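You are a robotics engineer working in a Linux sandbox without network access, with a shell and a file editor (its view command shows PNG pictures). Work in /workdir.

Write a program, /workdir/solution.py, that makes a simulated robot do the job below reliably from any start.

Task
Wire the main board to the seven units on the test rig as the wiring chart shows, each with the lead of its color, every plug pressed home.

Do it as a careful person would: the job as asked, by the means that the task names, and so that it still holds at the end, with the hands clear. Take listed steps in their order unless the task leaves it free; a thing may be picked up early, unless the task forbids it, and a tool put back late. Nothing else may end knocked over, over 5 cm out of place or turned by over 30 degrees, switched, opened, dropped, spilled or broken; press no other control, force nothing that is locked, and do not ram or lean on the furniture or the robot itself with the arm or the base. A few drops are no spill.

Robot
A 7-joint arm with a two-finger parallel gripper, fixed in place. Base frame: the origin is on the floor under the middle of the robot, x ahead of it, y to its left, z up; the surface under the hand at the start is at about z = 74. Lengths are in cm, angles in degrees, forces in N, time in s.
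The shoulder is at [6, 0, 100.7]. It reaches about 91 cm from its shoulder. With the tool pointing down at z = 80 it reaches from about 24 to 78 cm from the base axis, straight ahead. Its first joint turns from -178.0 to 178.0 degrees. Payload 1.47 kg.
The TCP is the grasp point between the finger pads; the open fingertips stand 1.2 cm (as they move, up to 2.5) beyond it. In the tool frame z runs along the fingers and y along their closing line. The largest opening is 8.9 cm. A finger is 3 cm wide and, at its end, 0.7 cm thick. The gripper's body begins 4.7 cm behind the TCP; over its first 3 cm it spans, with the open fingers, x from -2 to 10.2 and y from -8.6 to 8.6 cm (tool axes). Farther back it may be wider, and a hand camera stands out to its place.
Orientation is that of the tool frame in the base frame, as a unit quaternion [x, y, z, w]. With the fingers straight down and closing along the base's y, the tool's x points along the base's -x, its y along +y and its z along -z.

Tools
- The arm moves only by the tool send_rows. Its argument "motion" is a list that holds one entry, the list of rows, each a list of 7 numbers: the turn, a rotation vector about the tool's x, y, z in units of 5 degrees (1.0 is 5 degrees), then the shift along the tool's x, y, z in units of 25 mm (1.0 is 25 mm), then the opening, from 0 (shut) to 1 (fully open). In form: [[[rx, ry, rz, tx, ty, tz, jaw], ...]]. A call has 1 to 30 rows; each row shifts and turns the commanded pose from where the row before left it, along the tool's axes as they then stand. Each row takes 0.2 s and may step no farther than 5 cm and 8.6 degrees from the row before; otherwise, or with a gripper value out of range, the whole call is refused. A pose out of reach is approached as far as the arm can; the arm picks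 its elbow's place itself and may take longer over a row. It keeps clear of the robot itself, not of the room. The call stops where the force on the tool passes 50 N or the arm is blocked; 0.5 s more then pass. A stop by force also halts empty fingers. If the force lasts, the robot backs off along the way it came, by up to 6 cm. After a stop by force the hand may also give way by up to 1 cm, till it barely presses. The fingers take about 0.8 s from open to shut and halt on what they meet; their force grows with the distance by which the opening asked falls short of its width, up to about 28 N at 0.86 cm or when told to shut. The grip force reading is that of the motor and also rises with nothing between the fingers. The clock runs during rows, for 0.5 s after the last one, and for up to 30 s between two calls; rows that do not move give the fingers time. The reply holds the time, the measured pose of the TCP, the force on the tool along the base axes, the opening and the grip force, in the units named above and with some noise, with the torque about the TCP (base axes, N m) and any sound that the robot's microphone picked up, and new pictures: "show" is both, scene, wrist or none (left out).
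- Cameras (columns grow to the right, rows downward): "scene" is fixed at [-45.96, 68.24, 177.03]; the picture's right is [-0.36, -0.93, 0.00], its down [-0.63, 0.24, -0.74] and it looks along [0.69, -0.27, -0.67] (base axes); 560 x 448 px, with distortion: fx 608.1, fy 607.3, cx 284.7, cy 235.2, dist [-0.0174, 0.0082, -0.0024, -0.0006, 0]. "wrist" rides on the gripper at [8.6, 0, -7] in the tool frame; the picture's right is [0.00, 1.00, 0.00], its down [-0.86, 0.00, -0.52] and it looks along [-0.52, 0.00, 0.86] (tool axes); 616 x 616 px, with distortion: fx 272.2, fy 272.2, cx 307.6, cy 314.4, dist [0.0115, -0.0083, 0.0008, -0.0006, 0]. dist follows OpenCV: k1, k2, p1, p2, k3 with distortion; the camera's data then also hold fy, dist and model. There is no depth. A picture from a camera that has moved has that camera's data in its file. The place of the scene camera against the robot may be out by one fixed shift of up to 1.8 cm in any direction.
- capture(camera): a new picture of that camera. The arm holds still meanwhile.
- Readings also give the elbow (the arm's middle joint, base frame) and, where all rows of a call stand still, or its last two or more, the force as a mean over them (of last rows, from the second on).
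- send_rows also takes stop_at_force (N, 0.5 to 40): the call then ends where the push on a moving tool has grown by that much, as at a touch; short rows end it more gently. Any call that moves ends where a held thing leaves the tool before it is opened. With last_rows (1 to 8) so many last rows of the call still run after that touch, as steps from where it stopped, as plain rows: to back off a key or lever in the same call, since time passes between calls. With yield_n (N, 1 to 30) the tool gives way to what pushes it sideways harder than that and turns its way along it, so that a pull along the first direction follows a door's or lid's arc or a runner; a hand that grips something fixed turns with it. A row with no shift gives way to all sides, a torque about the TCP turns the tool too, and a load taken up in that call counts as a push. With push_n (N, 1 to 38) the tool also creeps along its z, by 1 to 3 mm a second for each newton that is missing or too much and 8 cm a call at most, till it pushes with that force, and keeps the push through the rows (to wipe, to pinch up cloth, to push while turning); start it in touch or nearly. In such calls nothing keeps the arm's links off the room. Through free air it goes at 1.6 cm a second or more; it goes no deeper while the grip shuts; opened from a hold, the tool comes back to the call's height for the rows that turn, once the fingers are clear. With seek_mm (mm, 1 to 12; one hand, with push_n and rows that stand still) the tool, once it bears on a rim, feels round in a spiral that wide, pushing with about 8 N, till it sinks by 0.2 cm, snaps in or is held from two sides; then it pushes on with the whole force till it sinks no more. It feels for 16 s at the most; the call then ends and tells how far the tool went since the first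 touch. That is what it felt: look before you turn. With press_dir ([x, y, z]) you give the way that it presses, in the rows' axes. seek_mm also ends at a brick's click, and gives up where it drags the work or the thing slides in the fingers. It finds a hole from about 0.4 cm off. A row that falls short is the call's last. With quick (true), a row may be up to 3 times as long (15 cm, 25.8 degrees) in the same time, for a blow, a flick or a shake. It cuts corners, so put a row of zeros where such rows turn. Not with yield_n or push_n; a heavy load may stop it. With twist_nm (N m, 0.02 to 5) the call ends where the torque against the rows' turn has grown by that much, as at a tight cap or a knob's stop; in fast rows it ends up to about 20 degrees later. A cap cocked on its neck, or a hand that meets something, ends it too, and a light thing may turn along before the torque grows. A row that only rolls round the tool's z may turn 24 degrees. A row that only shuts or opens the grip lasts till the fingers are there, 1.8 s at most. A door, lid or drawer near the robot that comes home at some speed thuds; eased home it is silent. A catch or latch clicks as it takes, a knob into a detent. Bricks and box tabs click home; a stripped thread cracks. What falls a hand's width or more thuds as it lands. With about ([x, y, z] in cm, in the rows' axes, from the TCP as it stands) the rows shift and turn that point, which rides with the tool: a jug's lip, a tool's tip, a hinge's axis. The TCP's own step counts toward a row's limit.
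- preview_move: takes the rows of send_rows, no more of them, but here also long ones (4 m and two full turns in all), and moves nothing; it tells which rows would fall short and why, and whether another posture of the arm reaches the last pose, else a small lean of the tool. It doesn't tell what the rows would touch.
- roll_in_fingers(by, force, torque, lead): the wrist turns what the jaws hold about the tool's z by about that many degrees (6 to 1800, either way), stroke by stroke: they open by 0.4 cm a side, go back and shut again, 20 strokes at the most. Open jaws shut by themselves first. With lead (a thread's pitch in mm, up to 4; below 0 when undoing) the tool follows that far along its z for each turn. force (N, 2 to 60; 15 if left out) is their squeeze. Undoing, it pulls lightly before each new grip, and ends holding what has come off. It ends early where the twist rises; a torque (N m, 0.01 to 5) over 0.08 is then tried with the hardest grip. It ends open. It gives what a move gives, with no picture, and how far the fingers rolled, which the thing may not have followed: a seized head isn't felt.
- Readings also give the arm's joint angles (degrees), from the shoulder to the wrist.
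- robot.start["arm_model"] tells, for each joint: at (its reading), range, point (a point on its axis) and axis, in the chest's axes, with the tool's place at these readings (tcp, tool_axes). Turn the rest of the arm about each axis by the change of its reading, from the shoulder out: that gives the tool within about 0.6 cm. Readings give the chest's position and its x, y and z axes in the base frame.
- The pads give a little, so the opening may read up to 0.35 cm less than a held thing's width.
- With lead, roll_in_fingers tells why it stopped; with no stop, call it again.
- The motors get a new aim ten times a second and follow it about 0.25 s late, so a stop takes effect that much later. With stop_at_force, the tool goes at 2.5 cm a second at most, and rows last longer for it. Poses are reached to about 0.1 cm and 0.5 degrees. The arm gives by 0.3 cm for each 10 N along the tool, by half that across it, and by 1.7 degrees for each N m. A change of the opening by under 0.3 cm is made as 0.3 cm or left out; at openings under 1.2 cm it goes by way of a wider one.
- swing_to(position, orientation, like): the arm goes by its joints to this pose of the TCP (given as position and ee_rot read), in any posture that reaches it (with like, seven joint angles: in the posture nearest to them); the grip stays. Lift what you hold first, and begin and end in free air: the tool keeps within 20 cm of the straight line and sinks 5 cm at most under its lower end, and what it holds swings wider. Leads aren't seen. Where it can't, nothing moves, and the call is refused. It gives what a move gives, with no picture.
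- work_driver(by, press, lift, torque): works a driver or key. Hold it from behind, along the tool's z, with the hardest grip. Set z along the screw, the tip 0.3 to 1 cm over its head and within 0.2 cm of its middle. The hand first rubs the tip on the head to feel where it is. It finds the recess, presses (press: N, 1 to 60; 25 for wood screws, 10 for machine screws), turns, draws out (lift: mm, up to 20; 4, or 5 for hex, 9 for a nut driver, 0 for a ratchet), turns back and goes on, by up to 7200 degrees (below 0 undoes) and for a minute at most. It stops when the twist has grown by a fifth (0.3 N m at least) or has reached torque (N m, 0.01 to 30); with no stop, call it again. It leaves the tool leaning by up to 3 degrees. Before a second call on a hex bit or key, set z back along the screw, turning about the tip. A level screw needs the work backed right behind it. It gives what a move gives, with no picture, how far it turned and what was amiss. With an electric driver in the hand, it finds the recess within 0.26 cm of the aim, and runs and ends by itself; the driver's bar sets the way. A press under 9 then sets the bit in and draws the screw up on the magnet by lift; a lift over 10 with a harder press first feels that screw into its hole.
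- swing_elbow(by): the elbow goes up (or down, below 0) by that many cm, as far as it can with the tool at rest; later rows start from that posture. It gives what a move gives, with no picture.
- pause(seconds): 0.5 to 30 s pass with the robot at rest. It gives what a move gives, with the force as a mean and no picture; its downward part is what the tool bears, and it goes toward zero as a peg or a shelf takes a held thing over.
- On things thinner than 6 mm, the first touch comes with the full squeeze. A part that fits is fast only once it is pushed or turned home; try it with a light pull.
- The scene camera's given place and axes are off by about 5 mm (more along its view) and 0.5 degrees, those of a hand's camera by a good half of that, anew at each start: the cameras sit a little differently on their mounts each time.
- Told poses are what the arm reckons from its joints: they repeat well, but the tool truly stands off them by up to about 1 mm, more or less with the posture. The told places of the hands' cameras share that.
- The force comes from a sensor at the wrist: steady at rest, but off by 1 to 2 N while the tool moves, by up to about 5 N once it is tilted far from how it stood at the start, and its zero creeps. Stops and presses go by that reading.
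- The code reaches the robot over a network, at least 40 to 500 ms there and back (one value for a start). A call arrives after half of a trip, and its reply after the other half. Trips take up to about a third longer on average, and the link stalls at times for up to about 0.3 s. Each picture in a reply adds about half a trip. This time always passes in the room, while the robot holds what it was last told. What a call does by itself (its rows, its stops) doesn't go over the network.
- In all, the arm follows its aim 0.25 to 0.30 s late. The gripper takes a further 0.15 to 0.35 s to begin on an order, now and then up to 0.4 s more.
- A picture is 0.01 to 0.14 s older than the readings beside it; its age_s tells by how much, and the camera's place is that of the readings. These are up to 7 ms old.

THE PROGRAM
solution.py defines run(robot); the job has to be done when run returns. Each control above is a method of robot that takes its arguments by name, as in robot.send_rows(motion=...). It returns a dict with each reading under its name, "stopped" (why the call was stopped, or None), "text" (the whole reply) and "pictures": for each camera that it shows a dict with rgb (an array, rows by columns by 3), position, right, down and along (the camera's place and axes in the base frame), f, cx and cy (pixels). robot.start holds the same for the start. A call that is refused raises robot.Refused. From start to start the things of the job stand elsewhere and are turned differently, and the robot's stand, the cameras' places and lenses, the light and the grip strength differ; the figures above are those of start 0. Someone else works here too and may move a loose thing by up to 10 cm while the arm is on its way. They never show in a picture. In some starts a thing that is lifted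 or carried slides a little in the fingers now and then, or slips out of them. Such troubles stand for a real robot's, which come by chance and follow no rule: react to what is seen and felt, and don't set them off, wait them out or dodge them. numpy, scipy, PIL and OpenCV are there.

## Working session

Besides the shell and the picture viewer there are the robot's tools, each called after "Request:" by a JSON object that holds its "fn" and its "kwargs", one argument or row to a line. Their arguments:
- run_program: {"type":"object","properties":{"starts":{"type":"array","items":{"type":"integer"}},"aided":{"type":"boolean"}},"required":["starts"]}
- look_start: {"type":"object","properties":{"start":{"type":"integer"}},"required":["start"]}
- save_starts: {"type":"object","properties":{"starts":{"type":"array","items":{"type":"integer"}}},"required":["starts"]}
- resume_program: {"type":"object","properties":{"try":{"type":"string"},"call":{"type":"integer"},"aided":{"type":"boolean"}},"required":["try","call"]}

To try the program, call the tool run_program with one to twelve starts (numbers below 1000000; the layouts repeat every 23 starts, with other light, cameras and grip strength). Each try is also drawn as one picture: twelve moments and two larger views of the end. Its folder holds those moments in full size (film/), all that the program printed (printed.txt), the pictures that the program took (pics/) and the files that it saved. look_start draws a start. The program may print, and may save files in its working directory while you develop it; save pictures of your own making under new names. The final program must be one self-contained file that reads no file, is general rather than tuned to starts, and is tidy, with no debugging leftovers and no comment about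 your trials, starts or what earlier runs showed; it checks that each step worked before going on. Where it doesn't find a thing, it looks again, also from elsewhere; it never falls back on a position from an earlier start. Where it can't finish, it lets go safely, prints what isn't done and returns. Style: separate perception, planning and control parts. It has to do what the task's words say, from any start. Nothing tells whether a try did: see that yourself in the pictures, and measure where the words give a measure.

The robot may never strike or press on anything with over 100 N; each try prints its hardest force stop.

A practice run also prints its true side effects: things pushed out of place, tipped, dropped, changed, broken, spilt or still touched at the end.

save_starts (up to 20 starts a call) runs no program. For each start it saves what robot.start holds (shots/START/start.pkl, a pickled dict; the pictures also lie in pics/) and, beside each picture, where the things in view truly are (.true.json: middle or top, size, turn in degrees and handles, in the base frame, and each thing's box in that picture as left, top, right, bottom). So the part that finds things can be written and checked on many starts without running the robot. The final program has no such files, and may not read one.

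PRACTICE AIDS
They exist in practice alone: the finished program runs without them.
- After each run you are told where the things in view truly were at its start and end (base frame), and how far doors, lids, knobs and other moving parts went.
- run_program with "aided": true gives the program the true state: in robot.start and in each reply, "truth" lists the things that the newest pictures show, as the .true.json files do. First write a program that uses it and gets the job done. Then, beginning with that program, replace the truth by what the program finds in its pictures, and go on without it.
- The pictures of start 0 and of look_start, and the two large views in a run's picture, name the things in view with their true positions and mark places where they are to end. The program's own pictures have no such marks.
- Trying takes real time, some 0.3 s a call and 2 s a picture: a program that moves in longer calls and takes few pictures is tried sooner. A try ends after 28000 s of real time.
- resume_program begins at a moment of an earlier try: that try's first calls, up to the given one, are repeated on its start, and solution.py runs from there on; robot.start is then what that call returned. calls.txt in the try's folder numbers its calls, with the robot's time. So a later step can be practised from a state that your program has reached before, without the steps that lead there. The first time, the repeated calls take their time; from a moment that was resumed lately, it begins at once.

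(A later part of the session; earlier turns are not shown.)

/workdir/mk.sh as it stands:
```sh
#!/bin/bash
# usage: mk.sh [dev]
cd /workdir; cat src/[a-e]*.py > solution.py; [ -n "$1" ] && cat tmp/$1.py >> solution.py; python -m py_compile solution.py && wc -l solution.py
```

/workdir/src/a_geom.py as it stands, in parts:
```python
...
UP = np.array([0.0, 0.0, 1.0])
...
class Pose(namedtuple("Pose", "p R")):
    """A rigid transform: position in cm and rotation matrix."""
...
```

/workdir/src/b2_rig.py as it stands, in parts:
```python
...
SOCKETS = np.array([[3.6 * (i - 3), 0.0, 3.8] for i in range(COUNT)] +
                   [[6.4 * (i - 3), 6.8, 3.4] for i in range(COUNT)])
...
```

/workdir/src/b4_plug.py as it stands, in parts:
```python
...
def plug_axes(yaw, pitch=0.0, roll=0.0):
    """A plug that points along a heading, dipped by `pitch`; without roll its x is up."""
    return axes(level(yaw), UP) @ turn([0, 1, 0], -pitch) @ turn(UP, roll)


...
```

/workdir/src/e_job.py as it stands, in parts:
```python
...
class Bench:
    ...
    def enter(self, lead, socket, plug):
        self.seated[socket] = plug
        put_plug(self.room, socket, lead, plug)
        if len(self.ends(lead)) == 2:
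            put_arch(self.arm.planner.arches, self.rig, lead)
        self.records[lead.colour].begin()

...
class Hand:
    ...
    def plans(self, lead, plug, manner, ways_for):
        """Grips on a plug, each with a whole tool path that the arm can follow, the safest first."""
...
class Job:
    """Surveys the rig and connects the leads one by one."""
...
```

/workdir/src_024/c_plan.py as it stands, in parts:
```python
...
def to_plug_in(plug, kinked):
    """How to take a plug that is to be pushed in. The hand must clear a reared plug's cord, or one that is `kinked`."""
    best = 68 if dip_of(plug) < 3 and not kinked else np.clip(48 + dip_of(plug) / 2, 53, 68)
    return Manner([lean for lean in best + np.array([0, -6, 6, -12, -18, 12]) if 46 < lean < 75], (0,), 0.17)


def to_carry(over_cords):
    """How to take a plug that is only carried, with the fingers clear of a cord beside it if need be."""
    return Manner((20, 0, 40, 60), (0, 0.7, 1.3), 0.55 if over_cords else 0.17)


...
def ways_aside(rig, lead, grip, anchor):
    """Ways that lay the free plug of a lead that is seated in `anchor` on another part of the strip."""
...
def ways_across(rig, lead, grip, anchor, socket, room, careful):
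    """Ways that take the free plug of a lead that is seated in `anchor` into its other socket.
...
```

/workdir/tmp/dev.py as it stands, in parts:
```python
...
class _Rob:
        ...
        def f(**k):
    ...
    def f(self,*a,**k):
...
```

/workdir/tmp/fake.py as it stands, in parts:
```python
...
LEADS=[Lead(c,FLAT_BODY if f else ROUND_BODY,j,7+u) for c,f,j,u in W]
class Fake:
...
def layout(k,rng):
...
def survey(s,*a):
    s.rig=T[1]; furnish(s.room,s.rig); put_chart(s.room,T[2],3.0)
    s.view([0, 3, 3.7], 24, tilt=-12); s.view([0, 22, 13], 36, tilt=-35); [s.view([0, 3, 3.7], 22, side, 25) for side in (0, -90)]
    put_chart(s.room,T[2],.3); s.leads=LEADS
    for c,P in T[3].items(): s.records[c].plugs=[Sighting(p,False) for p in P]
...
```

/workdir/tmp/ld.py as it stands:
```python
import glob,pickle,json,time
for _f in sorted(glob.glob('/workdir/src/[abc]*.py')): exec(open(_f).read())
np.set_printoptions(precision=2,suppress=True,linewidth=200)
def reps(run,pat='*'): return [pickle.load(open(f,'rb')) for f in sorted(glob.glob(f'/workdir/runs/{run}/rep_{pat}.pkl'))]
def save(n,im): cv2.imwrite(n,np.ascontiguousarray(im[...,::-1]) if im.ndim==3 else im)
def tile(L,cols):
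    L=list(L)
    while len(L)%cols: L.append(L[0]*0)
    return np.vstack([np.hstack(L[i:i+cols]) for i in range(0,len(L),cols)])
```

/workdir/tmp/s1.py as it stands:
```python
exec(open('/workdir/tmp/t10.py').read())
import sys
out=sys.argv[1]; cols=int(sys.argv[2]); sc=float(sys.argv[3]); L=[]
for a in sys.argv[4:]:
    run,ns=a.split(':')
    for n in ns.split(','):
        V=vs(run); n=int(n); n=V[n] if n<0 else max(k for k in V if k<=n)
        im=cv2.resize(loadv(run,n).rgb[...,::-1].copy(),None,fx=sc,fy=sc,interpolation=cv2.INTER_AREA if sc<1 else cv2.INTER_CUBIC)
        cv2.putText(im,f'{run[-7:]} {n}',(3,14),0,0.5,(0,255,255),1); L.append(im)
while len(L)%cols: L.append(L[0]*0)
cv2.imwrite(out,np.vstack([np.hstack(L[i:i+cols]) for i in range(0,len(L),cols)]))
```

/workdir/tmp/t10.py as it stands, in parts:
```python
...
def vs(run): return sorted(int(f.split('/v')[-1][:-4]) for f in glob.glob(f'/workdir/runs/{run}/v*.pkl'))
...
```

View /workdir/tmp/a.png

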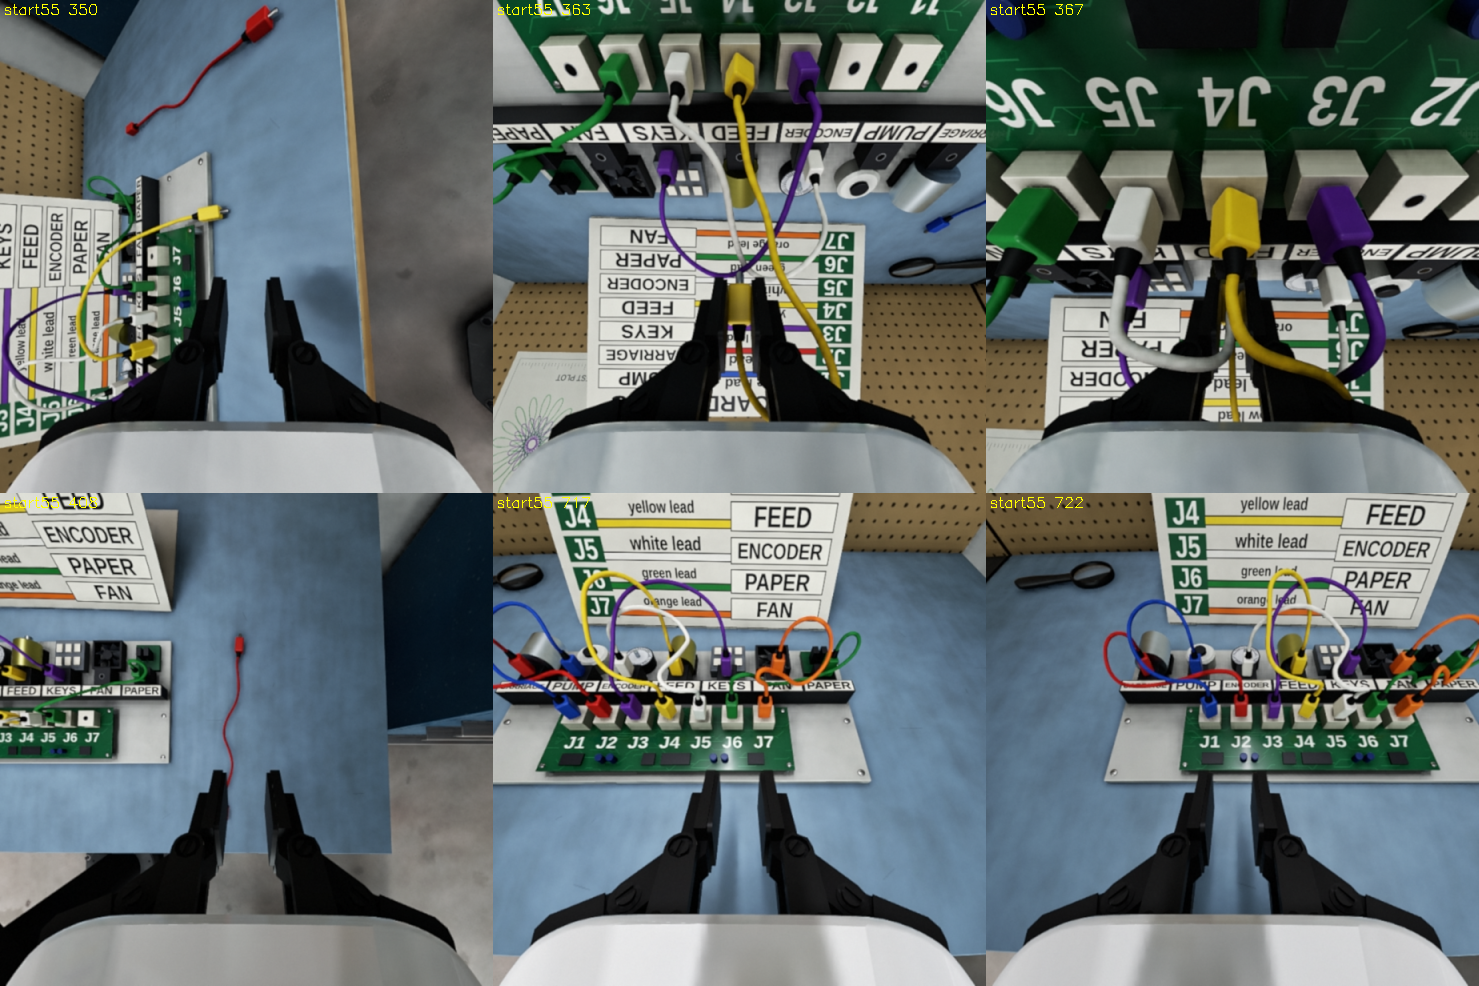

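```bash
cd /workdir && cat > tmp/t106.py <<'E'
import sys; sys.argv=sys.argv[:1]
exec(open('/workdir/tmp/fake.py').read().split("if __name__")[0])
for k in (11,2,6):
    rng=np.random.default_rng(k); T=layout(k,rng); f=Fake(T[0]); f.grip=0; j=Job(f); out=[]; b=j.bench; b.survey()
    lead=LEADS[5]; b.enter(lead,5,b.rig@Pose(SOCKETS[5]+UP*1.2,plug_axes(0,90)))
    for p,a in (([-7.2,-11.7,2.12],(50,84,2)),([-6,-11,2.0],(56,68,0))):
        P=b.rig@Pose(np.array(p),plug_axes(*a)); t=time.time()
        A=next(j.hand.plans(lead,P,to_plug_in(P,0),lambda g:ways_across(b.rig,lead,g,5,13,j.room,True)),None)
        B=next(j.hand.plans(lead,P,to_carry(0),lambda g:ways_aside(b.rig,lead,g,5)),None)
        d=lambda A:A and (A[0].width,b.rig.R.T@(A[0].plug@A[0].hold).R[:,2])
        print(k,d(A),d(B),round(time.time()-t))
E
python tmp/t106.py & python tmp/fake.py 3 6; wait
```

```text
11 (np.float64(1.8), array([ 0.3,  0.4, -0.9])) (np.float64(1.8), array([ 0.4,  0.4, -0.8])) 1
11 (np.float64(1.2), array([-0.1,  0.5, -0.9])) (np.float64(1.2), array([ 0.6, -0. , -0.8])) 1
2 (np.float64(1.2), array([-0.2,  0.3, -0.9])) (np.float64(1.2), array([ 0.4, -0.3, -0.9])) 2
2 (np.float64(1.2), array([ 0.5,  0.1, -0.9])) (np.float64(1.2), array([ 0.6, -0. , -0.8])) 1
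6 (np.float64(1.8), array([ 0.3,  0.4, -0.9])) (np.float64(1.2), array([ 0.4, -0.3, -0.9])) 2
6 (np.float64(1.2), array([-0.1,  0.5, -0.9])) (np.float64(1.2), array([ 0.6, -0. , -0.8])) 1
white lead: the arm finds no way on with the plug
red lead: the arm finds no pose from which to look
3 seated 14 sim 1050 real 28 swings 52 q4 166 whiA:53/0 whiB:50/-180 greA:68/0 greB:57/-180 purA:68/-180 purB:54/-90 yelA:68/-60 yelB:53/-90 redA:65/-180 redB:53/-90 bluA:68/-180 bluB:60/-90 oraA:68/0 oraB:61/-90 [-12  -7  28] [ 0 -7 28] [12 -7 28] [  8 -15  24] [ -8 -15  24]
6 seated 14 sim 1048 real 27 swings 56 q4 152 whiA:56/0 whiB:53/-180 greA:68/0 greB:61/-90 purA:68/-180 purB:66/0 yelA:62/-120 yelB:53/-90 redA:68/-180 redB:61/-60 bluA:68/-180 bluB:62/-120 oraA:56/0 oraB:52/-90 [-12  -7  28] [ 0 -7 28] [12 -7 28] [  8 -15  24] [ -8 -18  20]
```

```bash
cd /workdir && ./mk.sh dev && rm -rf src_025 && cp -r src src_025
```

```text
2040 solution.py
```

Request:
{"fn": "run_program", "kwargs": {
  "starts": [12,13,14,15,16,17,18,19,20,21,22,75]
}}

```text
start 12: the program ran to its end; ended at 1239 s after 720 calls; force stops 0; side effects: none; picture: runs/025_start12/film.png
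truly, at the start (base frame, cm): red lead middle [53.9, -56.6, 74.3]; red plug middle [39.6, -56.7, 74.7], turned -90.0 degrees; red plug middle [68.3, -56.7, 74.7], turned -90.0 degrees; blue lead middle [57.0, 16.7, 74.3]; blue plug middle [43.0, 13.9, 74.7], turned -79.0 degrees; blue plug middle [71.1, 19.4, 74.7], turned -79.0 degrees; white lead middle [45.4, 7.7, 74.3]; white plug middle [32.0, 12.7, 74.6], turned -111.0 degrees; white plug middle [58.7, 2.4, 74.6], turned -111.0 degrees; yellow lead middle [53.3, -52.3, 74.3]; yellow plug middle [39.0, -53.4, 74.7], turned -86.0 degrees; yellow plug middle [67.6, -51.5, 74.7], turned -86.0 degrees; purple lead middle [52.2, -60.6, 74.3]; purple plug middle [37.9, -60.0, 74.6], turned -93.0 degrees; purple plug middle [66.5, -61.4, 74.6], turned -93.0 degrees; orange lead middle [59.3, 7.7, 74.3]
truly, at the end (base frame, cm): red lead middle [53.1, -8.1, 81.0]; red plug middle [56.6, -4.8, 78.6], turned 0.0 degrees; red plug middle [49.7, -16.8, 79.0], turned 0.0 degrees; blue lead middle [53.8, -9.4, 83.1]; blue plug middle [56.6, -11.2, 78.6], turned 0.0 degrees; blue plug middle [49.6, -13.2, 79.0], turned 0.0 degrees; white lead middle [56.0, -23.8, 83.8]; white plug middle [56.6, -17.6, 78.6], turned 180.0 degrees; white plug middle [49.7, -27.5, 79.0], turned 180.0 degrees; yellow lead middle [54.8, -26.5, 83.5]; yellow plug middle [56.5, -24.0, 78.6], turned -90.0 degrees; yellow plug middle [49.6, -24.0, 79.0], turned 90.0 degrees; purple lead middle [53.7, -27.4, 84.8]; purple plug middle [56.6, -30.5, 78.7], turned 1.0 degrees; purple plug middle [49.7, -20.4, 79.0], turned 1.0 degrees; orange lead middle [55.8, -35.4, 80.2]
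green lead: the arm was stopped: stopped in row 9: the held thing left the tool; the commanded pose is now the measured one
purple lead: the flat purple plug sits askew in the fingers
seated 14 time 1238.5

start 13: the program ran to its end; ended at 1131 s after 671 calls; force stops 0; side effects: none; picture: runs/025_start13/film.png
truly, at the start (base frame, cm): red lead middle [51.9, -50.5, 74.3]; red plug middle [37.6, -51.1, 74.7], turned -88.0 degrees; red plug middle [66.2, -50.1, 74.7], turned -88.0 degrees; blue lead middle [59.0, 23.3, 74.3]; blue plug middle [45.0, 20.5, 74.7], turned -79.0 degrees; blue plug middle [73.1, 25.8, 74.7], turned -79.0 degrees; white lead middle [61.1, 9.4, 74.3]; white plug middle [46.9, 11.3, 74.6], turned -97.0 degrees; white plug middle [75.2, 7.1, 74.6], turned -99.0 degrees; yellow lead middle [45.9, -45.9, 74.3]; yellow plug middle [31.7, -43.8, 74.7], turned -99.0 degrees; yellow plug middle [60.1, -48.2, 74.7], turned -99.0 degrees; purple lead middle [48.3, -57.5, 74.3]; purple plug middle [34.0, -57.1, 74.6], turned -92.0 degrees; purple plug middle [62.6, -58.1, 74.6], turned -92.0 degrees; orange lead middle [52.7, 13.6, 74.3]
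truly, at the end (base frame, cm): red lead middle [52.9, -3.0, 81.5]; red plug middle [56.6, 0.2, 78.6], turned 0.0 degrees; red plug middle [49.7, -11.7, 79.0], turned 1.0 degrees; blue lead middle [53.6, -4.8, 84.5]; blue plug middle [56.5, -6.2, 78.6], turned 0.0 degrees; blue plug middle [49.6, -8.2, 79.0], turned 1.0 degrees; white lead middle [54.9, -18.6, 83.7]; white plug middle [56.6, -12.6, 78.6], turned 180.0 degrees; white plug middle [49.6, -22.6, 79.1], turned -179.0 degrees; yellow lead middle [54.3, -21.3, 83.5]; yellow plug middle [56.5, -19.0, 78.6], turned -90.0 degrees; yellow plug middle [49.6, -19.0, 79.0], turned 120.0 degrees; purple lead middle [52.3, -22.5, 84.6]; purple plug middle [56.5, -25.4, 78.6], turned 1.0 degrees; purple plug middle [49.7, -15.4, 79.0], turned 0.0 degrees; orange lead middle [53.1, -32.8, 82.9]
seated 14 time 1131.1

start 14: the program ran to its end; ended at 1215 s after 712 calls; force stops 0; side effects: none; picture: runs/025_start14/film.png
truly, at the start (base frame, cm): red lead middle [56.6, -46.6, 74.3]; red plug middle [42.3, -45.4, 74.7], turned -95.0 degrees; red plug middle [70.8, -48.0, 74.7], turned -95.0 degrees; blue lead middle [58.9, 26.9, 74.5]; blue plug middle [45.3, 22.4, 74.7], turned -73.0 degrees; blue plug middle [72.5, 31.4, 74.7], turned -72.0 degrees; white lead middle [60.5, 15.1, 74.3]; white plug middle [46.2, 15.7, 74.6], turned -93.0 degrees; white plug middle [74.8, 14.2, 74.6], turned -93.0 degrees; yellow lead middle [47.5, -40.1, 74.3]; yellow plug middle [33.2, -38.5, 74.7], turned -97.0 degrees; yellow plug middle [61.7, -42.0, 74.7], turned -97.0 degrees; purple lead middle [50.6, -48.3, 74.3]; purple plug middle [36.4, -50.2, 74.6], turned -83.0 degrees; purple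 plug middle [64.7, -46.5, 74.6], turned -82.0 degrees; orange lead middle [50.7, 20.5, 74.3]
truly, at the end (base frame, cm): red lead middle [53.3, 1.6, 81.4]; red plug middle [56.6, 5.2, 78.6], turned 0.0 degrees; red plug middle [49.7, -6.8, 79.0], turned 1.0 degrees; blue lead middle [53.9, 0.0, 83.6]; blue plug middle [56.6, -1.2, 78.6], turned 0.0 degrees; blue plug middle [49.6, -3.2, 79.0], turned 0.0 degrees; white lead middle [55.8, -14.0, 84.1]; white plug middle [56.6, -7.6, 78.6], turned 180.0 degrees; white plug middle [49.7, -17.7, 79.1], turned 180.0 degrees; yellow lead middle [54.5, -14.7, 82.1]; yellow plug middle [56.5, -14.0, 78.6], turned -90.0 degrees; yellow plug middle [49.6, -14.0, 79.0], turned 120.0 degrees; purple lead middle [50.5, -17.3, 81.3]; purple plug middle [49.7, -10.4, 79.1], turned 180.0 degrees; purple plug middle [56.5, -20.4, 78.6], turned -180.0 degrees; orange lead middle [53.3, -27.8, 82.8]
seated 14 time 1215.2

start 15: the program ran to its end; ended at 2401 s after 1500 calls; force stops 1, the hardest at 50 N; side effects: mb red lead b is still touched; picture: runs/025_start15/film.png
truly, at the start (base frame, cm): red lead middle [58.5, -45.9, 74.5]; red plug middle [44.8, -50.3, 74.7], turned -74.0 degrees; red plug middle [72.1, -41.5, 74.7], turned -70.0 degrees; blue lead middle [48.6, 20.2, 74.3]; blue plug middle [34.3, 19.6, 74.7], turned -88.0 degrees; blue plug middle [63.0, 20.6, 74.7], turned -88.0 degrees; white lead middle [57.0, 13.3, 74.3]; white plug middle [43.1, 9.7, 74.6], turned -72.0 degrees; white plug middle [71.0, 16.0, 74.6], turned -77.0 degrees; yellow lead middle [54.1, -46.7, 74.3]; yellow plug middle [40.0, -44.7, 74.7], turned -88.0 degrees; yellow plug middle [67.7, -50.5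, 74.7], turned -101.0 degrees; purple lead middle [46.7, -52.3, 74.3]; purple plug middle [32.6, -50.2, 74.6], turned -99.0 degrees; purple plug middle [60.8, -54.6, 74.6], turned -99.0 degrees; orange lead middle [48.7, 8.3, 74.3]
truly, at the end (base frame, cm): red lead middle [54.5, -5.4, 83.6]; red plug middle [49.7, -11.8, 79.0], turned 90.0 degrees; red plug middle [56.5, 0.2, 79.1], turned 180.0 degrees; blue lead middle [48.6, 20.2, 74.3]; blue plug middle [34.3, 19.6, 74.7], turned -88.0 degrees; blue plug middle [63.0, 20.6, 74.7], turned -88.0 degrees; white lead middle [55.2, -18.7, 83.6]; white plug middle [56.6, -12.6, 78.6], turned -180.0 degrees; white plug middle [49.7, -22.7, 79.0], turned -179.0 degrees; yellow lead middle [46.8, -17.7, 79.8]; yellow plug middle [44.4, -19.8, 77.1], turned -175.0 degrees; yellow plug middle [46.3, -27.4, 77.3], turned -136.0 degrees; purple lead middle [55.5, -19.7, 85.2]; purple plug middle [56.6, -25.4, 78.6], turned 0.0 degrees; purple plug middle [49.7, -15.3, 79.1], turned 0.0 degrees; orange lead middle [48.7, 8.3, 74.3]
red lead: the plug has given way in the fingers
red lead: the red plug is not where it was
red lead: the arm was stopped: stopped in row 3: the force on the tool passed its limit at 50 N (the readings are from after the stop); the commanded pose is now the measured one
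red lead: something is in the way of the red plug
yellow lead: the free yellow plug cannot be taken
yellow lead: the free yellow plug cannot be taken
yellow lead: the arm was stopped: stopped in row 18: the held thing left the tool; the commanded pose is now the measured one
green lead: something is in the way of the green plug
green lead: something is in the way of the green plug
green lead: something is in the way of the green plug
green lead: something is in the way of the green plug
green lead: something is in the way of the green plug
green lead: something is in the way of the green plug
green lead: something is in the way of the green plug
green lead: something is in the way of the green plug
green lead: something is in the way of the green plug
green lead: the arm finds no grip on the seated green plug
green lead: something is in the way of the green plug
green lead: something is in the way of the green plug
green lead: something is in the way of the green plug
green lead: something is in the way of the green plug
time cap
seated 6 time 2401.0

start 16: the program ran to its end; ended at 1223 s after 726 calls; force stops 0; side effects: none; picture: runs/025_start16/film.png
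truly, at the start (base frame, cm): red lead middle [55.5, -41.0, 74.4]; red plug middle [41.3, -41.8, 74.7], turned -90.0 degrees; red plug middle [69.6, -38.5, 74.7], turned -74.0 degrees; blue lead middle [53.8, 29.3, 74.3]; blue plug middle [39.5, 29.6, 74.7], turned -92.0 degrees; blue plug middle [68.1, 28.8, 74.7], turned -92.0 degrees; white lead middle [55.8, 20.8, 74.3]; white plug middle [41.5, 20.1, 74.6], turned -89.0 degrees; white plug middle [70.1, 21.7, 74.6], turned -85.0 degrees; yellow lead middle [63.4, -40.4, 74.3]; yellow plug middle [49.3, -38.2, 74.7], turned -99.0 degrees; yellow plug middle [77.5, -42.7, 74.7], turned -96.0 degrees; purple lead middle [56.2, -50.3, 74.3]; purple plug middle [42.2, -53.5, 74.6], turned -77.0 degrees; purple plug middle [70.2, -47.3, 74.6], turned -77.0 degrees; orange lead middle [65.4, 23.9, 74.3]
truly, at the end (base frame, cm): red lead middle [58.1, 6.9, 81.6]; red plug middle [61.5, 10.2, 78.6], turned 0.0 degrees; red plug middle [54.7, -1.7, 79.0], turned 1.0 degrees; blue lead middle [59.0, 5.2, 83.5]; blue plug middle [61.6, 3.8, 78.6], turned 0.0 degrees; blue plug middle [54.6, 1.8, 79.0], turned 0.0 degrees; white lead middle [61.0, -7.0, 82.5]; white plug middle [54.9, -12.5, 79.1], turned -1.0 degrees; white plug middle [61.6, -2.6, 78.6], turned 0.0 degrees; yellow lead middle [60.6, -7.0, 84.3]; yellow plug middle [61.5, -9.0, 78.6], turned -90.0 degrees; yellow plug middle [54.7, -9.0, 79.0], turned 90.0 degrees; purple lead middle [61.2, -9.3, 84.2]; purple plug middle [61.6, -15.4, 78.7], turned 0.0 degrees; purple plug middle [54.7, -5.4, 79.0], turned 1.0 degrees; orange lead middle [59.7, -22.3, 81.6]
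blue lead: something is in the way of the blue plug
orange lead: the arm finds no way on with the plug
seated 14 time 1223.1

start 17: the program ran to its end; ended at 1534 s after 875 calls; force stops 0; side effects: none; picture: runs/025_start17/film.png
truly, at the start (base frame, cm): red lead middle [58.1, -49.9, 74.3]; red plug middle [43.8, -48.9, 74.7], turned -95.0 degrees; red plug middle [72.4, -51.2, 74.7], turned -95.0 degrees; blue lead middle [46.5, 19.5, 74.3]; blue plug middle [32.2, 21.1, 74.7], turned -97.0 degrees; blue plug middle [60.7, 17.6, 74.7], turned -97.0 degrees; white lead middle [56.0, 5.6, 74.3]; white plug middle [41.8, 7.3, 74.6], turned -98.0 degrees; white plug middle [70.1, 3.5, 74.6], turned -98.0 degrees; yellow lead middle [47.2, -45.2, 74.3]; yellow plug middle [32.9, -44.3, 74.7], turned -94.0 degrees; yellow plug middle [61.4, -46.3, 74.7], turned -94.0 degrees; purple lead middle [50.5, -60.6, 74.3]; purple plug middle [36.3, -62.7, 74.6], turned -82.0 degrees; purple plug middle [64.6, -58.7, 74.6], turned -82.0 degrees; orange lead middle [54.9, 14.3, 74.3]
truly, at the end (base frame, cm): red lead middle [53.0, -3.0, 81.5]; red plug middle [56.6, 0.2, 78.6], turned 0.0 degrees; red plug middle [49.7, -11.7, 79.0], turned 1.0 degrees; blue lead middle [53.3, -5.1, 84.1]; blue plug middle [56.5, -6.2, 78.6], turned 1.0 degrees; blue plug middle [49.6, -8.2, 79.0], turned 1.0 degrees; white lead middle [54.7, -17.9, 81.7]; white plug middle [56.5, -12.6, 78.6], turned 180.0 degrees; white plug middle [49.7, -22.6, 79.0], turned 179.0 degrees; yellow lead middle [54.8, -16.2, 83.4]; yellow plug middle [56.6, -19.0, 78.6], turned 1.0 degrees; yellow plug middle [49.6, -19.0, 79.0], turned 0.0 degrees; purple lead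 middle [50.5, -60.6, 74.3]; purple plug middle [36.3, -62.7, 74.6], turned -82.0 degrees; purple plug middle [64.6, -58.7, 74.6], turned -82.0 degrees; orange lead middle [54.9, -31.8, 81.9]
white lead: the flat white plug sits askew in the fingers
white lead: the flat white plug sits askew in the fingers
purple lead: no plug of the purple lead can be taken
purple lead: no plug of the purple lead can be taken
purple lead: no plug of the purple lead can be taken
purple lead: no plug of the purple lead can be taken
purple lead: no plug of the purple lead can be taken
purple lead: no plug of the purple lead can be taken
purple lead: no plug of the purple lead can be taken
purple lead: no plug of the purple lead can be taken
purple lead: no plug of the purple lead can be taken
purple lead: no plug of the purple lead can be taken
purple lead: no plug of the purple lead can be taken
purple lead: no plug of the purple lead can be taken
purple lead: no plug of the purple lead can be taken
purple lead: no plug of the purple lead can be taken
purple lead: no plug of the purple lead can be taken
purple lead: no plug of the purple lead can be taken
Not done: the purple lead from J3.
seated 12 time 1533.5

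start 18: the program ran to its end; ended at 1439 s after 773 calls; force stops 0; side effects: none; picture: runs/025_start18/film.png
truly, at the start (base frame, cm): red lead middle [47.5, -47.1, 74.4]; red plug middle [33.2, -46.5, 74.7], turned -94.0 degrees; red plug middle [61.8, -47.1, 74.7], turned -87.0 degrees; blue lead middle [50.8, 21.9, 74.3]; blue plug middle [36.6, 23.6, 74.7], turned -100.0 degrees; blue plug middle [64.8, 18.7, 74.7], turned -100.0 degrees; white lead middle [52.4, 10.6, 74.3]; white plug middle [38.1, 11.8, 74.6], turned -95.0 degrees; white plug middle [66.6, 9.1, 74.6], turned -95.0 degrees; yellow lead middle [42.2, -38.2, 74.3]; yellow plug middle [28.0, -36.0, 74.7], turned -98.0 degrees; yellow plug middle [56.5, -39.5, 74.7], turned -91.0 degrees; purple lead middle [55.1, -49.0, 74.3]; purple plug middle [40.9, -50.4, 74.6], turned -88.0 degrees; purple plug middle [69.3, -48.0, 74.6], turned -87.0 degrees; orange lead middle [43.6, 19.7, 74.3]
truly, at the end (base frame, cm): red lead middle [46.6, 2.1, 82.6]; red plug middle [51.5, 5.2, 78.7], turned 3.0 degrees; red plug middle [44.7, -6.7, 79.0], turned 1.0 degrees; blue lead middle [48.5, 1.1, 83.1]; blue plug middle [51.6, -1.2, 78.6], turned 0.0 degrees; blue plug middle [44.7, -3.2, 79.0], turned 0.0 degrees; white lead middle [49.3, -10.9, 84.3]; white plug middle [44.7, -17.6, 79.0], turned 0.0 degrees; white plug middle [51.6, -7.5, 78.7], turned 0.0 degrees; yellow lead middle [50.3, -12.2, 85.2]; yellow plug middle [51.5, -14.0, 78.6], turned 0.0 degrees; yellow plug middle [44.7, -14.0, 79.0], turned 61.0 degrees; purple lead middle [49.3, -14.3, 83.4]; purple plug middle [44.6, -10.3, 79.1], turned 180.0 degrees; purple plug middle [51.6, -20.3, 78.7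], turned -180.0 degrees; orange lead middle [48.3, -27.9, 83.2]
green lead: the fingers did not close squarely on the green plug
purple lead: the arm fell short of its aim
seated 14 time 1438.5

start 19: the program ran to its end; ended at 1194 s after 701 calls; force stops 0; side effects: none; picture: runs/025_start19/film.png
truly, at the start (base frame, cm): red lead middle [56.0, -45.8, 74.3]; red plug middle [42.4, -50.4, 74.7], turned -74.0 degrees; red plug middle [69.5, -41.1, 74.7], turned -71.0 degrees; blue lead middle [47.7, 19.7, 74.3]; blue plug middle [33.4, 18.2, 74.7], turned -84.0 degrees; blue plug middle [61.9, 21.0, 74.7], turned -84.0 degrees; white lead middle [60.8, 10.3, 74.3]; white plug middle [46.7, 8.2, 74.6], turned -82.0 degrees; white plug middle [75.0, 12.2, 74.6], turned -82.0 degrees; yellow lead middle [47.7, -43.4, 74.5]; yellow plug middle [33.6, -40.9, 74.7], turned -102.0 degrees; yellow plug middle [61.8, -46.2, 74.7], turned -103.0 degrees; purple lead middle [50.6, -59.5, 74.3]; purple plug middle [37.0, -64.0, 74.6], turned -72.0 degrees; purple plug middle [64.2, -55.3, 74.6], turned -72.0 degrees; orange lead middle [53.2, 13.5, 74.3]
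truly, at the end (base frame, cm): red lead middle [53.3, -3.2, 81.0]; red plug middle [56.6, 0.2, 78.6], turned 0.0 degrees; red plug middle [49.7, -11.8, 79.0], turned -1.0 degrees; blue lead middle [53.8, -4.5, 83.2]; blue plug middle [56.6, -6.2, 78.6], turned 0.0 degrees; blue plug middle [49.6, -8.2, 79.0], turned 0.0 degrees; white lead middle [54.9, -17.5, 83.1]; white plug middle [56.6, -12.6, 78.6], turned 180.0 degrees; white plug middle [49.7, -22.5, 79.0], turned -180.0 degrees; yellow lead middle [53.8, -16.9, 83.1]; yellow plug middle [49.7, -19.0, 79.0], turned 180.0 degrees; yellow plug middle [56.6, -19.0, 78.6], turned -179.0 degrees; purple lead middle [50.6, -59.5, 74.3]; purple plug middle [37.0, -64.0, 74.6], turned -72.0 degrees; purple plug middle [64.2, -55.3, 74.6], turned -72.0 degrees; orange lead middle [55.0, -30.9, 80.5]
purple lead: no plug of the purple lead can be taken
purple lead: no plug of the purple lead can be taken
purple lead: no plug of the purple lead can be taken
purple lead: no plug of the purple lead can be taken
purple lead: no plug of the purple lead can be taken
purple lead: no plug of the purple lead can be taken
purple lead: no plug of the purple lead can be taken
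purple lead: no plug of the purple lead can be taken
purple lead: no plug of the purple lead can be taken
purple lead: no plug of the purple lead can be taken
purple lead: no plug of the purple lead can be taken
purple lead: no plug of the purple lead can be taken
purple lead: no plug of the purple lead can be taken
purple lead: no plug of the purple lead can be taken
purple lead: no plug of the purple lead can be taken
purple lead: no plug of the purple lead can be taken
Not done: the purple lead from J3.
seated 12 time 1193.6

start 20: the program ran to its end; ended at 1346 s after 742 calls; force stops 0; side effects: none; picture: runs/025_start20/film.png
truly, at the start (base frame, cm): red lead middle [46.4, -43.4, 74.3]; red plug middle [34.2, -35.7, 74.7], turned -118.0 degrees; red plug middle [58.3, -51.3, 74.7], turned -122.0 degrees; blue lead middle [55.7, 26.8, 74.3]; blue plug middle [41.7, 24.1, 74.7], turned -80.0 degrees; blue plug middle [69.9, 29.2, 74.7], turned -80.0 degrees; white lead middle [54.1, 13.9, 74.3]; white plug middle [39.8, 13.9, 74.6], turned -91.0 degrees; white plug middle [68.4, 13.6, 74.6], turned -91.0 degrees; yellow lead middle [60.0, -46.8, 74.4]; yellow plug middle [45.6, -46.8, 74.7], turned -89.0 degrees; yellow plug middle [74.3, -47.5, 74.7], turned -95.0 degrees; purple lead middle [53.3, -56.2, 74.3]; purple plug middle [39.4, -52.8, 74.6], turned -104.0 degrees; purple plug middle [67.2, -59.8, 74.6], turned -104.0 degrees; orange lead middle [53.9, 19.2, 74.3]
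truly, at the end (base frame, cm): red lead middle [52.9, 2.0, 81.3]; red plug middle [56.5, 5.2, 78.6], turned 0.0 degrees; red plug middle [49.7, -6.8, 79.0], turned 0.0 degrees; blue lead middle [52.2, -0.5, 85.3]; blue plug middle [56.5, -1.2, 78.6], turned 0.0 degrees; blue plug middle [49.6, -3.2, 79.0], turned -1.0 degrees; white lead middle [55.9, -13.5, 83.9]; white plug middle [56.6, -7.6, 78.6], turned 180.0 degrees; white plug middle [49.7, -17.6, 79.0], turned 178.0 degrees; yellow lead middle [55.2, -11.7, 84.9]; yellow plug middle [56.6, -14.0, 78.6], turned -1.0 degrees; yellow plug middle [49.7, -13.9, 79.0], turned 61.0 degrees; purple lead middle [56.3, -14.2, 84.2]; purple plug middle [56.6, -20.4, 78.7], turned 0.0 degrees; purple plug middle [49.7, -10.3, 79.1], turned 0.0 degrees; orange lead middle [55.3, -25.9, 80.3]
red lead: the arm was stopped: stopped in row 9: the held thing left the tool; the commanded pose is now the measured one
seated 14 time 1345.2

start 21: the program ran to its end; ended at 1163 s after 681 calls; force stops 0; side effects: none; picture: runs/025_start21/film.png
truly, at the start (base frame, cm): red lead middle [47.9, -48.7, 74.3]; red plug middle [33.5, -48.9, 74.7], turned -90.0 degrees; red plug middle [62.2, -48.7, 74.7], turned -90.0 degrees; blue lead middle [50.2, 23.8, 74.3]; blue plug middle [35.9, 24.3, 74.7], turned -93.0 degrees; blue plug middle [64.5, 23.0, 74.7], turned -93.0 degrees; white lead middle [52.7, 13.8, 74.3]; white plug middle [38.7, 11.2, 74.6], turned -80.0 degrees; white plug middle [66.8, 16.1, 74.6], turned -80.0 degrees; yellow lead middle [44.3, -41.4, 74.3]; yellow plug middle [30.0, -42.2, 74.7], turned -87.0 degrees; yellow plug middle [58.6, -40.8, 74.7], turned -87.0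 degrees; purple lead middle [48.5, -56.3, 74.3]; purple plug middle [34.4, -54.0, 74.6], turned -100.0 degrees; purple plug middle [62.5, -58.8, 74.6], turned -100.0 degrees; orange lead middle [42.7, 21.0, 74.3]
truly, at the end (base frame, cm): red lead middle [47.8, 1.6, 81.9]; red plug middle [51.5, 5.2, 78.6], turned 1.0 degrees; red plug middle [44.6, -6.8, 79.0], turned 1.0 degrees; blue lead middle [48.3, -0.2, 83.6]; blue plug middle [51.5, -1.2, 78.6], turned 0.0 degrees; blue plug middle [44.6, -3.2, 79.0], turned -1.0 degrees; white lead middle [50.9, -13.4, 83.9]; white plug middle [51.6, -7.6, 78.6], turned -180.0 degrees; white plug middle [44.7, -17.6, 79.0], turned 179.0 degrees; yellow lead middle [50.2, -11.6, 84.8]; yellow plug middle [51.6, -14.0, 78.6], turned 0.0 degrees; yellow plug middle [44.7, -13.9, 79.0], turned 61.0 degrees; purple lead middle [51.3, -14.2, 84.1]; purple plug middle [51.6, -20.4, 78.7], turned 1.0 degrees; purple plug middle [44.6, -10.3, 79.1], turned 0.0 degrees; orange lead middle [49.7, -27.1, 81.9]
white lead: the arm was stopped: stopped in row 7: the held thing left the tool; the commanded pose is now the measured one
purple lead: the arm finds no way on with the plug
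seated 14 time 1163.1

start 22: the program ran to its end; ended at 1416 s after 758 calls; force stops 0; side effects: none; picture: runs/025_start22/film.png
truly, at the start (base frame, cm): red lead middle [50.0, -53.0, 74.3]; red plug middle [35.7, -52.8, 74.7], turned -91.0 degrees; red plug middle [64.3, -53.4, 74.7], turned -91.0 degrees; blue lead middle [53.2, 11.8, 74.7]; blue plug middle [40.1, 17.6, 74.7], turned -114.0 degrees; blue plug middle [66.3, 6.1, 74.7], turned -114.0 degrees; white lead middle [45.8, 7.3, 74.3]; white plug middle [31.7, 4.6, 74.6], turned -80.0 degrees; white plug middle [59.8, 9.8, 74.6], turned -80.0 degrees; yellow lead middle [41.5, -44.3, 74.3]; yellow plug middle [27.4, -42.0, 74.7], turned -100.0 degrees; yellow plug middle [55.6, -46.8, 74.7], turned -100.0 degrees; purple lead middle [53.4, -60.2, 74.3]; purple plug middle [39.4, -63.0, 74.6], turned -79.0 degrees; purple plug middle [67.5, -57.6, 74.6], turned -79.0 degrees; orange lead middle [52.9, 11.8, 74.3]
truly, at the end (base frame, cm): red lead middle [48.2, -3.2, 81.6]; red plug middle [51.5, 0.2, 78.6], turned 0.0 degrees; red plug middle [44.7, -11.8, 79.0], turned 1.0 degrees; blue lead middle [48.9, -3.7, 82.5]; blue plug middle [51.6, -6.2, 78.6], turned -1.0 degrees; blue plug middle [44.7, -8.2, 79.0], turned 1.0 degrees; white lead middle [48.2, -15.7, 83.4]; white plug middle [44.7, -22.7, 79.0], turned 0.0 degrees; white plug middle [51.6, -12.6, 78.7], turned -1.0 degrees; yellow lead middle [50.0, -15.8, 83.1]; yellow plug middle [51.6, -19.0, 78.6], turned 0.0 degrees; yellow plug middle [44.7, -19.0, 79.0], turned 0.0 degrees; purple lead middle [53.4, -60.2, 74.3]; purple plug middle [39.4, -63.0, 74.6], turned -79.0 degrees; purple plug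 middle [67.5, -57.6, 74.6], turned -79.0 degrees; orange lead middle [49.6, -32.6, 81.2]
purple lead: no plug of the purple lead can be taken
purple lead: no plug of the purple lead can be taken
purple lead: no plug of the purple lead can be taken
purple lead: no plug of the purple lead can be taken
purple lead: no plug of the purple lead can be taken
purple lead: no plug of the purple lead can be taken
purple lead: no plug of the purple lead can be taken
purple lead: no plug of the purple lead can be taken
purple lead: no plug of the purple lead can be taken
purple lead: no plug of the purple lead can be taken
purple lead: no plug of the purple lead can be taken
purple lead: no plug of the purple lead can be taken
purple lead: no plug of the purple lead can be taken
purple lead: no plug of the purple lead can be taken
purple lead: no plug of the purple lead can be taken
purple lead: no plug of the purple lead can be taken
Not done: the purple lead from J3.
seated 12 time 1415.5

start 75: the program ran to its end; ended at 1210 s after 703 calls; force stops 0; side effects: none; picture: runs/025_start75/film.png
truly, at the start (base frame, cm): red lead middle [58.1, -50.7, 74.3]; red plug middle [44.3, -47.0, 74.7], turned -105.0 degrees; red plug middle [71.9, -54.6, 74.7], turned -105.0 degrees; blue lead middle [58.0, 29.3, 74.3]; blue plug middle [43.9, 32.1, 74.7], turned -101.0 degrees; blue plug middle [72.0, 26.4, 74.7], turned -101.0 degrees; white lead middle [48.5, 12.9, 74.3]; white plug middle [34.3, 10.6, 74.6], turned -81.0 degrees; white plug middle [62.6, 15.0, 74.6], turned -82.0 degrees; yellow lead middle [55.7, -42.9, 74.3]; yellow plug middle [41.8, -39.4, 74.7], turned -105.0 degrees; yellow plug middle [69.5, -46.6, 74.7], turned -105.0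 degrees; purple lead middle [51.3, -57.4, 74.3]; purple plug middle [37.0, -58.1, 74.6], turned -88.0 degrees; purple plug middle [65.6, -56.9, 74.6], turned -88.0 degrees; orange lead middle [59.4, 17.6, 74.3]
truly, at the end (base frame, cm): red lead middle [53.3, 1.7, 81.2]; red plug middle [56.6, 5.2, 78.6], turned 0.0 degrees; red plug middle [49.7, -6.8, 79.0], turned 1.0 degrees; blue lead middle [53.6, 0.0, 84.3]; blue plug middle [56.5, -1.2, 78.6], turned 0.0 degrees; blue plug middle [49.6, -3.2, 79.0], turned 0.0 degrees; white lead middle [55.3, -12.7, 85.3]; white plug middle [49.7, -17.7, 79.1], turned -1.0 degrees; white plug middle [56.5, -7.6, 78.6], turned -1.0 degrees; yellow lead middle [55.1, -13.4, 81.9]; yellow plug middle [56.5, -14.0, 78.6], turned -90.0 degrees; yellow plug middle [49.6, -14.0, 79.0], turned 121.0 degrees; purple lead middle [53.3, -16.6, 85.5]; purple plug middle [56.6, -20.4, 78.6], turned 1.0 degrees; purple plug middle [49.7, -10.4, 79.0], turned 1.0 degrees; orange lead middle [54.7, -25.9, 80.7]
seated 14 time 1210.3
```

```bash
cd /workdir; for s in 17 19 22; do grep -n -A7 "connect_board purple" runs/025_start$s/log.txt | head -14 | cut -c1-170; done; cat tmp/ev.py | head -5; cut -c1-190 runs/025_start15/log.txt | grep -v "swing\|scan" | sed -n '45,110p'
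```

```text
52:[287 594s] == connect_board purple
53-[287 594s] SETBACK connect_board no plug of the purple lead can be taken w 2.6 q [ 42. -38.  -8. 154. -38.  40.  59.]
54-[290 603s] scan (36, 6) red:(32,23)(30,-6) purple:(40,15) yellow:(25,-17)(27,12)
55:[290 603s] == connect_board purple
56-[292 605s] scan (44, 24) red:(32,23)(30,-6) purple:(40,15) yellow:(27,12)(25,-17)
57-[294 610s] scan (0, -10) yellow:(25,-17)(27,12)
58-[294 610s] SETBACK connect_board no plug of the purple lead can be taken w 2.6 q [ -5. -92. -45. 162. -37.  72. -18.]
59-[297 616s] scan (36, 6) red:(30,-6)(32,23) purple:(40,15) yellow:(25,-17)(27,12)
60:[297 616s] == connect_board purple
61-[299 618s] scan (44, 24) red:(32,23)(30,-6) purple:(40,15) yellow:(27,12)(25,-17)
62-[301 623s] scan (0, -10) yellow:(25,-17)(27,12)
63-[305 632s]   inspect purple [39.8 15.   0.6] [96. -0.  0.] h 0.0 
64-[305 632s]   no grip
65-[305 632s] SETBACK connect_board no plug of the purple lead can be taken w 2.6 q [  91.  -62. -139.   91.  -64.   -4.   12.]
30:[170 352s] == connect_board purple
31-[170 352s] SETBACK connect_board no plug of the purple lead can be taken w 2.6 q [ 39. -37.  -6. 154. -37.  39.  58.]
32-[173 361s] scan (36, 6) red:(31,-7)(22,20)b0.9 purple:(36,15)(45,-12) yellow:(22,-16)(27,12c)
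33:[173 361s] == connect_board purple
34-[175 362s] scan (36, 6) red:(31,-7)(22,20)b1.0 purple:(36,15)(45,-12) yellow:(22,-16)(27,12c)
35-[175 362s] SETBACK connect_board no plug of the purple lead can be taken w 2.6 q [ 59. -66. -88.  86. -46.  64. -37.]
36-[178 368s] scan (36, 6) red:(31,-7)(22,20)b0.7 purple:(36,15)(45,-13) yellow:(22,-16)(27,12c)
37:[178 368s] == connect_board purple
38-[180 370s] scan (36, 6) red:(31,-7)(22,20)b0.6 purple:(36,15)(45,-12) yellow:(22,-16)(27,12c)
39-[180 370s] SETBACK connect_board no plug of the purple lead can be taken w 2.6 q [ 59. -66. -89.  87. -46.  64. -37.]
40-[183 375s] scan (36, 6) red:(31,-7)(22,20)b0.6 purple:(36,15)(45,-13) yellow:(22,-16)(27,12c)
41:[183 375s] == connect_board purple
42-[185 376s] scan (36, 6) red:(31,-7)(22,20)b0.7 purple:(36,15)(45,-13) yellow:(22,-16)(27,12c)
43-[185 376s] SETBACK connect_board no plug of the purple lead can be taken w 2.6 q [ 59. -66. -89.  87. -46.  64. -37.]
36:[199 455s] == connect_board purple
37-[199 455s] SETBACK connect_board no plug of the purple lead can be taken w 2.59 q [ 37. -49.   3. 160. -27.  45.  55.]
38-[202 464s] scan (36, 6) red:(34,19)(34,-9) purple:(44,-5)(38,23) yellow:(23,-18)(28,11)
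39:[202 464s] == connect_board purple
40-[204 466s] scan (36, 6) red:(34,-9)(34,19) purple:(44,-5)(38,23) yellow:(23,-18)(28,11)
41-[204 466s] SETBACK connect_board no plug of the purple lead can be taken w 2.59 q [ 52. -72. -82.  90. -51.  70. -38.]
42-[207 472s] scan (36, 6) red:(34,-9)(34,19) purple:(44,-5)(38,23) yellow:(23,-18)(28,11)
43:[207 472s] == connect_board purple
44-[209 474s] scan (36, 6) red:(34,19)(34,-9) purple:(44,-5)(38,23) yellow:(23,-18)(28,11)
45-[209 474s] SETBACK connect_board no plug of the purple lead can be taken w 2.59 q [ 52. -72. -82.  90. -51.  70. -37.]
46-[212 479s] scan (36, 6) red:(34,19)(34,-9) purple:(44,-5)(38,23) yellow:(23,-18)(28,11)
47:[212 479s] == connect_board purple
48-[214 481s] scan (36, 6) red:(34,-9)(34,19) purple:(44,-5)(38,23) yellow:(23,-18)(28,11)
49-[214 481s] SETBACK connect_board no plug of the purple lead can be taken w 2.59 q [ 52. -71. -82.  90. -51.  70. -37.]
import re,sys,glob
for run in sys.argv[1:]:
    out=[];cur='';np_=0;last=None;rock=''
    for l in open(f'/workdir/runs/{run}/log.txt'):
        if not l.startswith('[') or '] ' not in l: continue
[296 550s]   inspect yellow [15.  -8.5  1.2] [ -77.   28. -180.] h 0.0 
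[302 566s]   grasped lean 62 w 1.4 open 3.0 tipx -0.49 width 1.41 N 28.0 
[304 570s]   carried side -90 w 1.41 
[322 598s]    press 1.05/0 0.89/2 0.76/5 0.71/7 0.55/9 0.46/12 0.41/16 0.39/18 -0.01/16snap -0.02/20 -0.04/24
[322 598s]   HOME off [-0.   -0.06 -0.02]
[330 615s] == connect_board red
[334 622s]   inspect red [22.5 21.   0.7] [94. -0.  0.] h 0.0 
[340 632s]   grasped lean 56 w 1.4 open 3.0 tipx 0.06 width 1.41 N 27.6 
[345 649s]   carried side 180 w 1.41 
[372 690s]    press -0.25/0 -0.39/3 -0.51/5 -0.69/7 -0.85/10 -0.89/13 -0.92/18 -0.98/21 -1.26/20r-4 -1.47/20r-4 -1.72/18r-4 -1.73/24 -1.78/30r-4 -1.62/21r+8 -1.43/18r+6 -1.63/19 -1.64/26 -1.
[373 690s] SETBACK press the plug has given way in the fingers w 1.41 q [-65.  26.  66. 131. -61.  56. -48.]
[384 716s] == connect_board red
[390 725s]   inspect red [28.  -0.2  1.1] [ -9.  18. 179.] h 0.0 
[399 739s]   grasped lean 59 w 1.4 open 3.0 tipx -1.03 width 1.44 N 28.2 
[405 761s]   carried side 180 w 1.44 
[421 786s]    press 1.08/2 0.90/4 0.79/8 0.65/9 0.56/13 0.16/8snap 0.14/13 0.11/19 0.09/23
[421 786s]   HOME off [ 0.01  0.06 -0.12]
[426 798s] == connect_other_end red
[432 807s]   inspect red [ 4.2 -8.4  0.9] [171.  11.  -1.] h 0.0 
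[440 822s] SETBACK grasp the red plug is not where it was w 2.19 q [  67.  -64. -111.  115.  -25.   64. -107.]
[442 825s] == connect_other_end red
[448 833s]   inspect red [  7.3 -10.3   1. ] [-150.   -0.  139.] h 0.0 
[456 849s]   grasped lean 53 w 1.4 open 3.0 tipx -0.12 width 1.47 N 27.9 
[458 854s]   carried side -90 w 1.44 
[473 878s]    press -0.24/0 -0.34/4 -0.50/5 -0.64/8 -0.67/13 -0.73/15 -0.83/20 -0.97/22
[474 878s] SETBACK press the arm was stopped: stopped in row 3: the force on the tool passed its limit at 50 N (the readings are from after the stop); the commanded pose is now the measured 
[475 879s]   >  heard pop F [0.0, 0.7, 1.6] w 1.41
[499 924s] check reJ 0.8 puJ 0.6 puU 0.7 yeJ 0.7 yeU 0.2 whJ 0.5 whU 0.4 grJ 0.8 grU 0.8 | out [0, 6, 7, 8, 10, 12]
[499 924s] == connect_other_end red
[506 940s]   inspect red [ 5.5 -8.5  0.7] [-168.   -0.    0.] h 0.0 
[513 955s]   FELT [ 7.4 -8.6  4. ] [-0.01 -0.07  0.71] [-1.  -0.8  2.4]
[513 955s] SETBACK grasp something is in the way of the red plug w 2.28 q [-100.   56.   59.  106.  -16.   72. -140.]
[515 957s] == connect_other_end red
[521 966s]   inspect red [ 5.2 -8.   0.7] [-174.   -0.    0.] h 0.0 
[521 966s]   no grip
[521 966s]   no grip
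[521 966s] == start_over red
[533 994s]   clasp moved [ 0.01 -0.01  0.01] [-0.1 -0.   0.1] [-0.6, 0.8, 1.5]
[533 994s]   took seated red 1 lean 50 w 1.4 open 2.7 tipx -0.46 side 270 width 1.41
[533 994s] == lay_down red
[534 1001s]   >  heard pop F [1.1, 0.5, 0.6] w 1.41
[538 1012s]   carried side 0 w 1.41 
[541 1018s] == connect_other_end yellow
[556 1035s]   inspect yellow NONE [ 14. -13.   1.]
[577 1073s]   inspect yellow NONE [-12. -13.   1.]
[595 1111s]   inspect yellow NONE [-9.  3.  3.]
[611 1139s]   inspect yellow NONE [9. 3. 3.]
[611 1139s] SETBACK connect_other_end the free yellow plug cannot be taken w 3.0 q [  53.  -37. -123.  128. -131.  -32.   81.]
[613 1143s] == connect_other_end yellow
[626 1160s]   inspect yellow NONE [ 14. -13.   1.]
[643 1183s]   inspect yellow NONE [-12. -13.   1.]
[664 1234s]   inspect yellow NONE [-9.  3.  3.]
[680 1261s]   inspect yellow NONE [9. 3. 3.]
[680 1261s] SETBACK connect_other_end the free yellow plug cannot be taken w 3.0 q [-41.  -7. -15. 170. -46. -37.  14.]
[682 1265s] == connect_other_end yellow
[698 1288s]   inspect yellow NONE [ 14. -13.   1.]
[718 1321s]   inspect yellow NONE [-12. -13.   1.]
[739 1368s]   inspect yellow NONE [-9.  3.  3.]
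[754 1401s]   inspect yellow NONE [9. 3. 3.]
[754 1401s] == start_over yellow
[766 1423s]   clasp moved [-0.04  0.08  0.01] [-0.   0.4  0.3] [-0.3, 0.7, 0.8]
[766 1423s]   took seated yellow 3 lean 50 w 1.4 open 2.7 tipx -0.41 side -90 width 1.92
[766 1423s] == lay_down yellow
[767 1427s]   > stopped in row 18: the held thing left the tool; the commanded pose is now the measured one heard pop, pop, thud F [1.2, 0.4, 0.0] w 0.0
[767 1427s] SETBACK carry the arm was stopped: stopped in row 18: the held thing left the tool; the commanded pose is now the measured one w 0.0 q [ -4.  39. -36.  35.   9. 132. 147.]
[768 1428s]   SHORT  can: row 2 (row 2: the arm is stretched; short by 0.8 cm and 0.0 degrees)
```

```bash
cd /workdir && grep "^\[372\|^\[47[345]" runs/025_start15/log.txt | cut -c1-400; python - <<'E'
exec(open('/workdir/tmp/t10.py').read())
print([n for n in vs('025_start15') if 330<n<500])
E
python tmp/s1.py tmp/a.png 3 0.8 025_start15:339,345,350,373,390,455,458,463,474
```

```text
[372 690s]    press -0.25/0 -0.39/3 -0.51/5 -0.69/7 -0.85/10 -0.89/13 -0.92/18 -0.98/21 -1.26/20r-4 -1.47/20r-4 -1.72/18r-4 -1.73/24 -1.78/30r-4 -1.62/21r+8 -1.43/18r+6 -1.63/19 -1.64/26 -1.63/20r+5 -1.49/18r+5 -1.65/23
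[473 878s]    press -0.24/0 -0.34/4 -0.50/5 -0.64/8 -0.67/13 -0.73/15 -0.83/20 -0.97/22
[474 878s] SETBACK press the arm was stopped: stopped in row 3: the force on the tool passed its limit at 50 N (the readings are from after the stop); the commanded pose is now the measured one w 1.41 q [ -79.   37.   70.  140. -123.   24.  -86.]
[475 879s]   >  heard pop F [0.0, 0.7, 1.6] w 1.41
[332, 334, 337, 339, 345, 349, 373, 384, 386, 388, 390, 396, 398, 405, 409, 430, 432, 438, 440, 446, 448, 453, 455, 458, 462, 474, 486, 491, 493, 495, 499]
```

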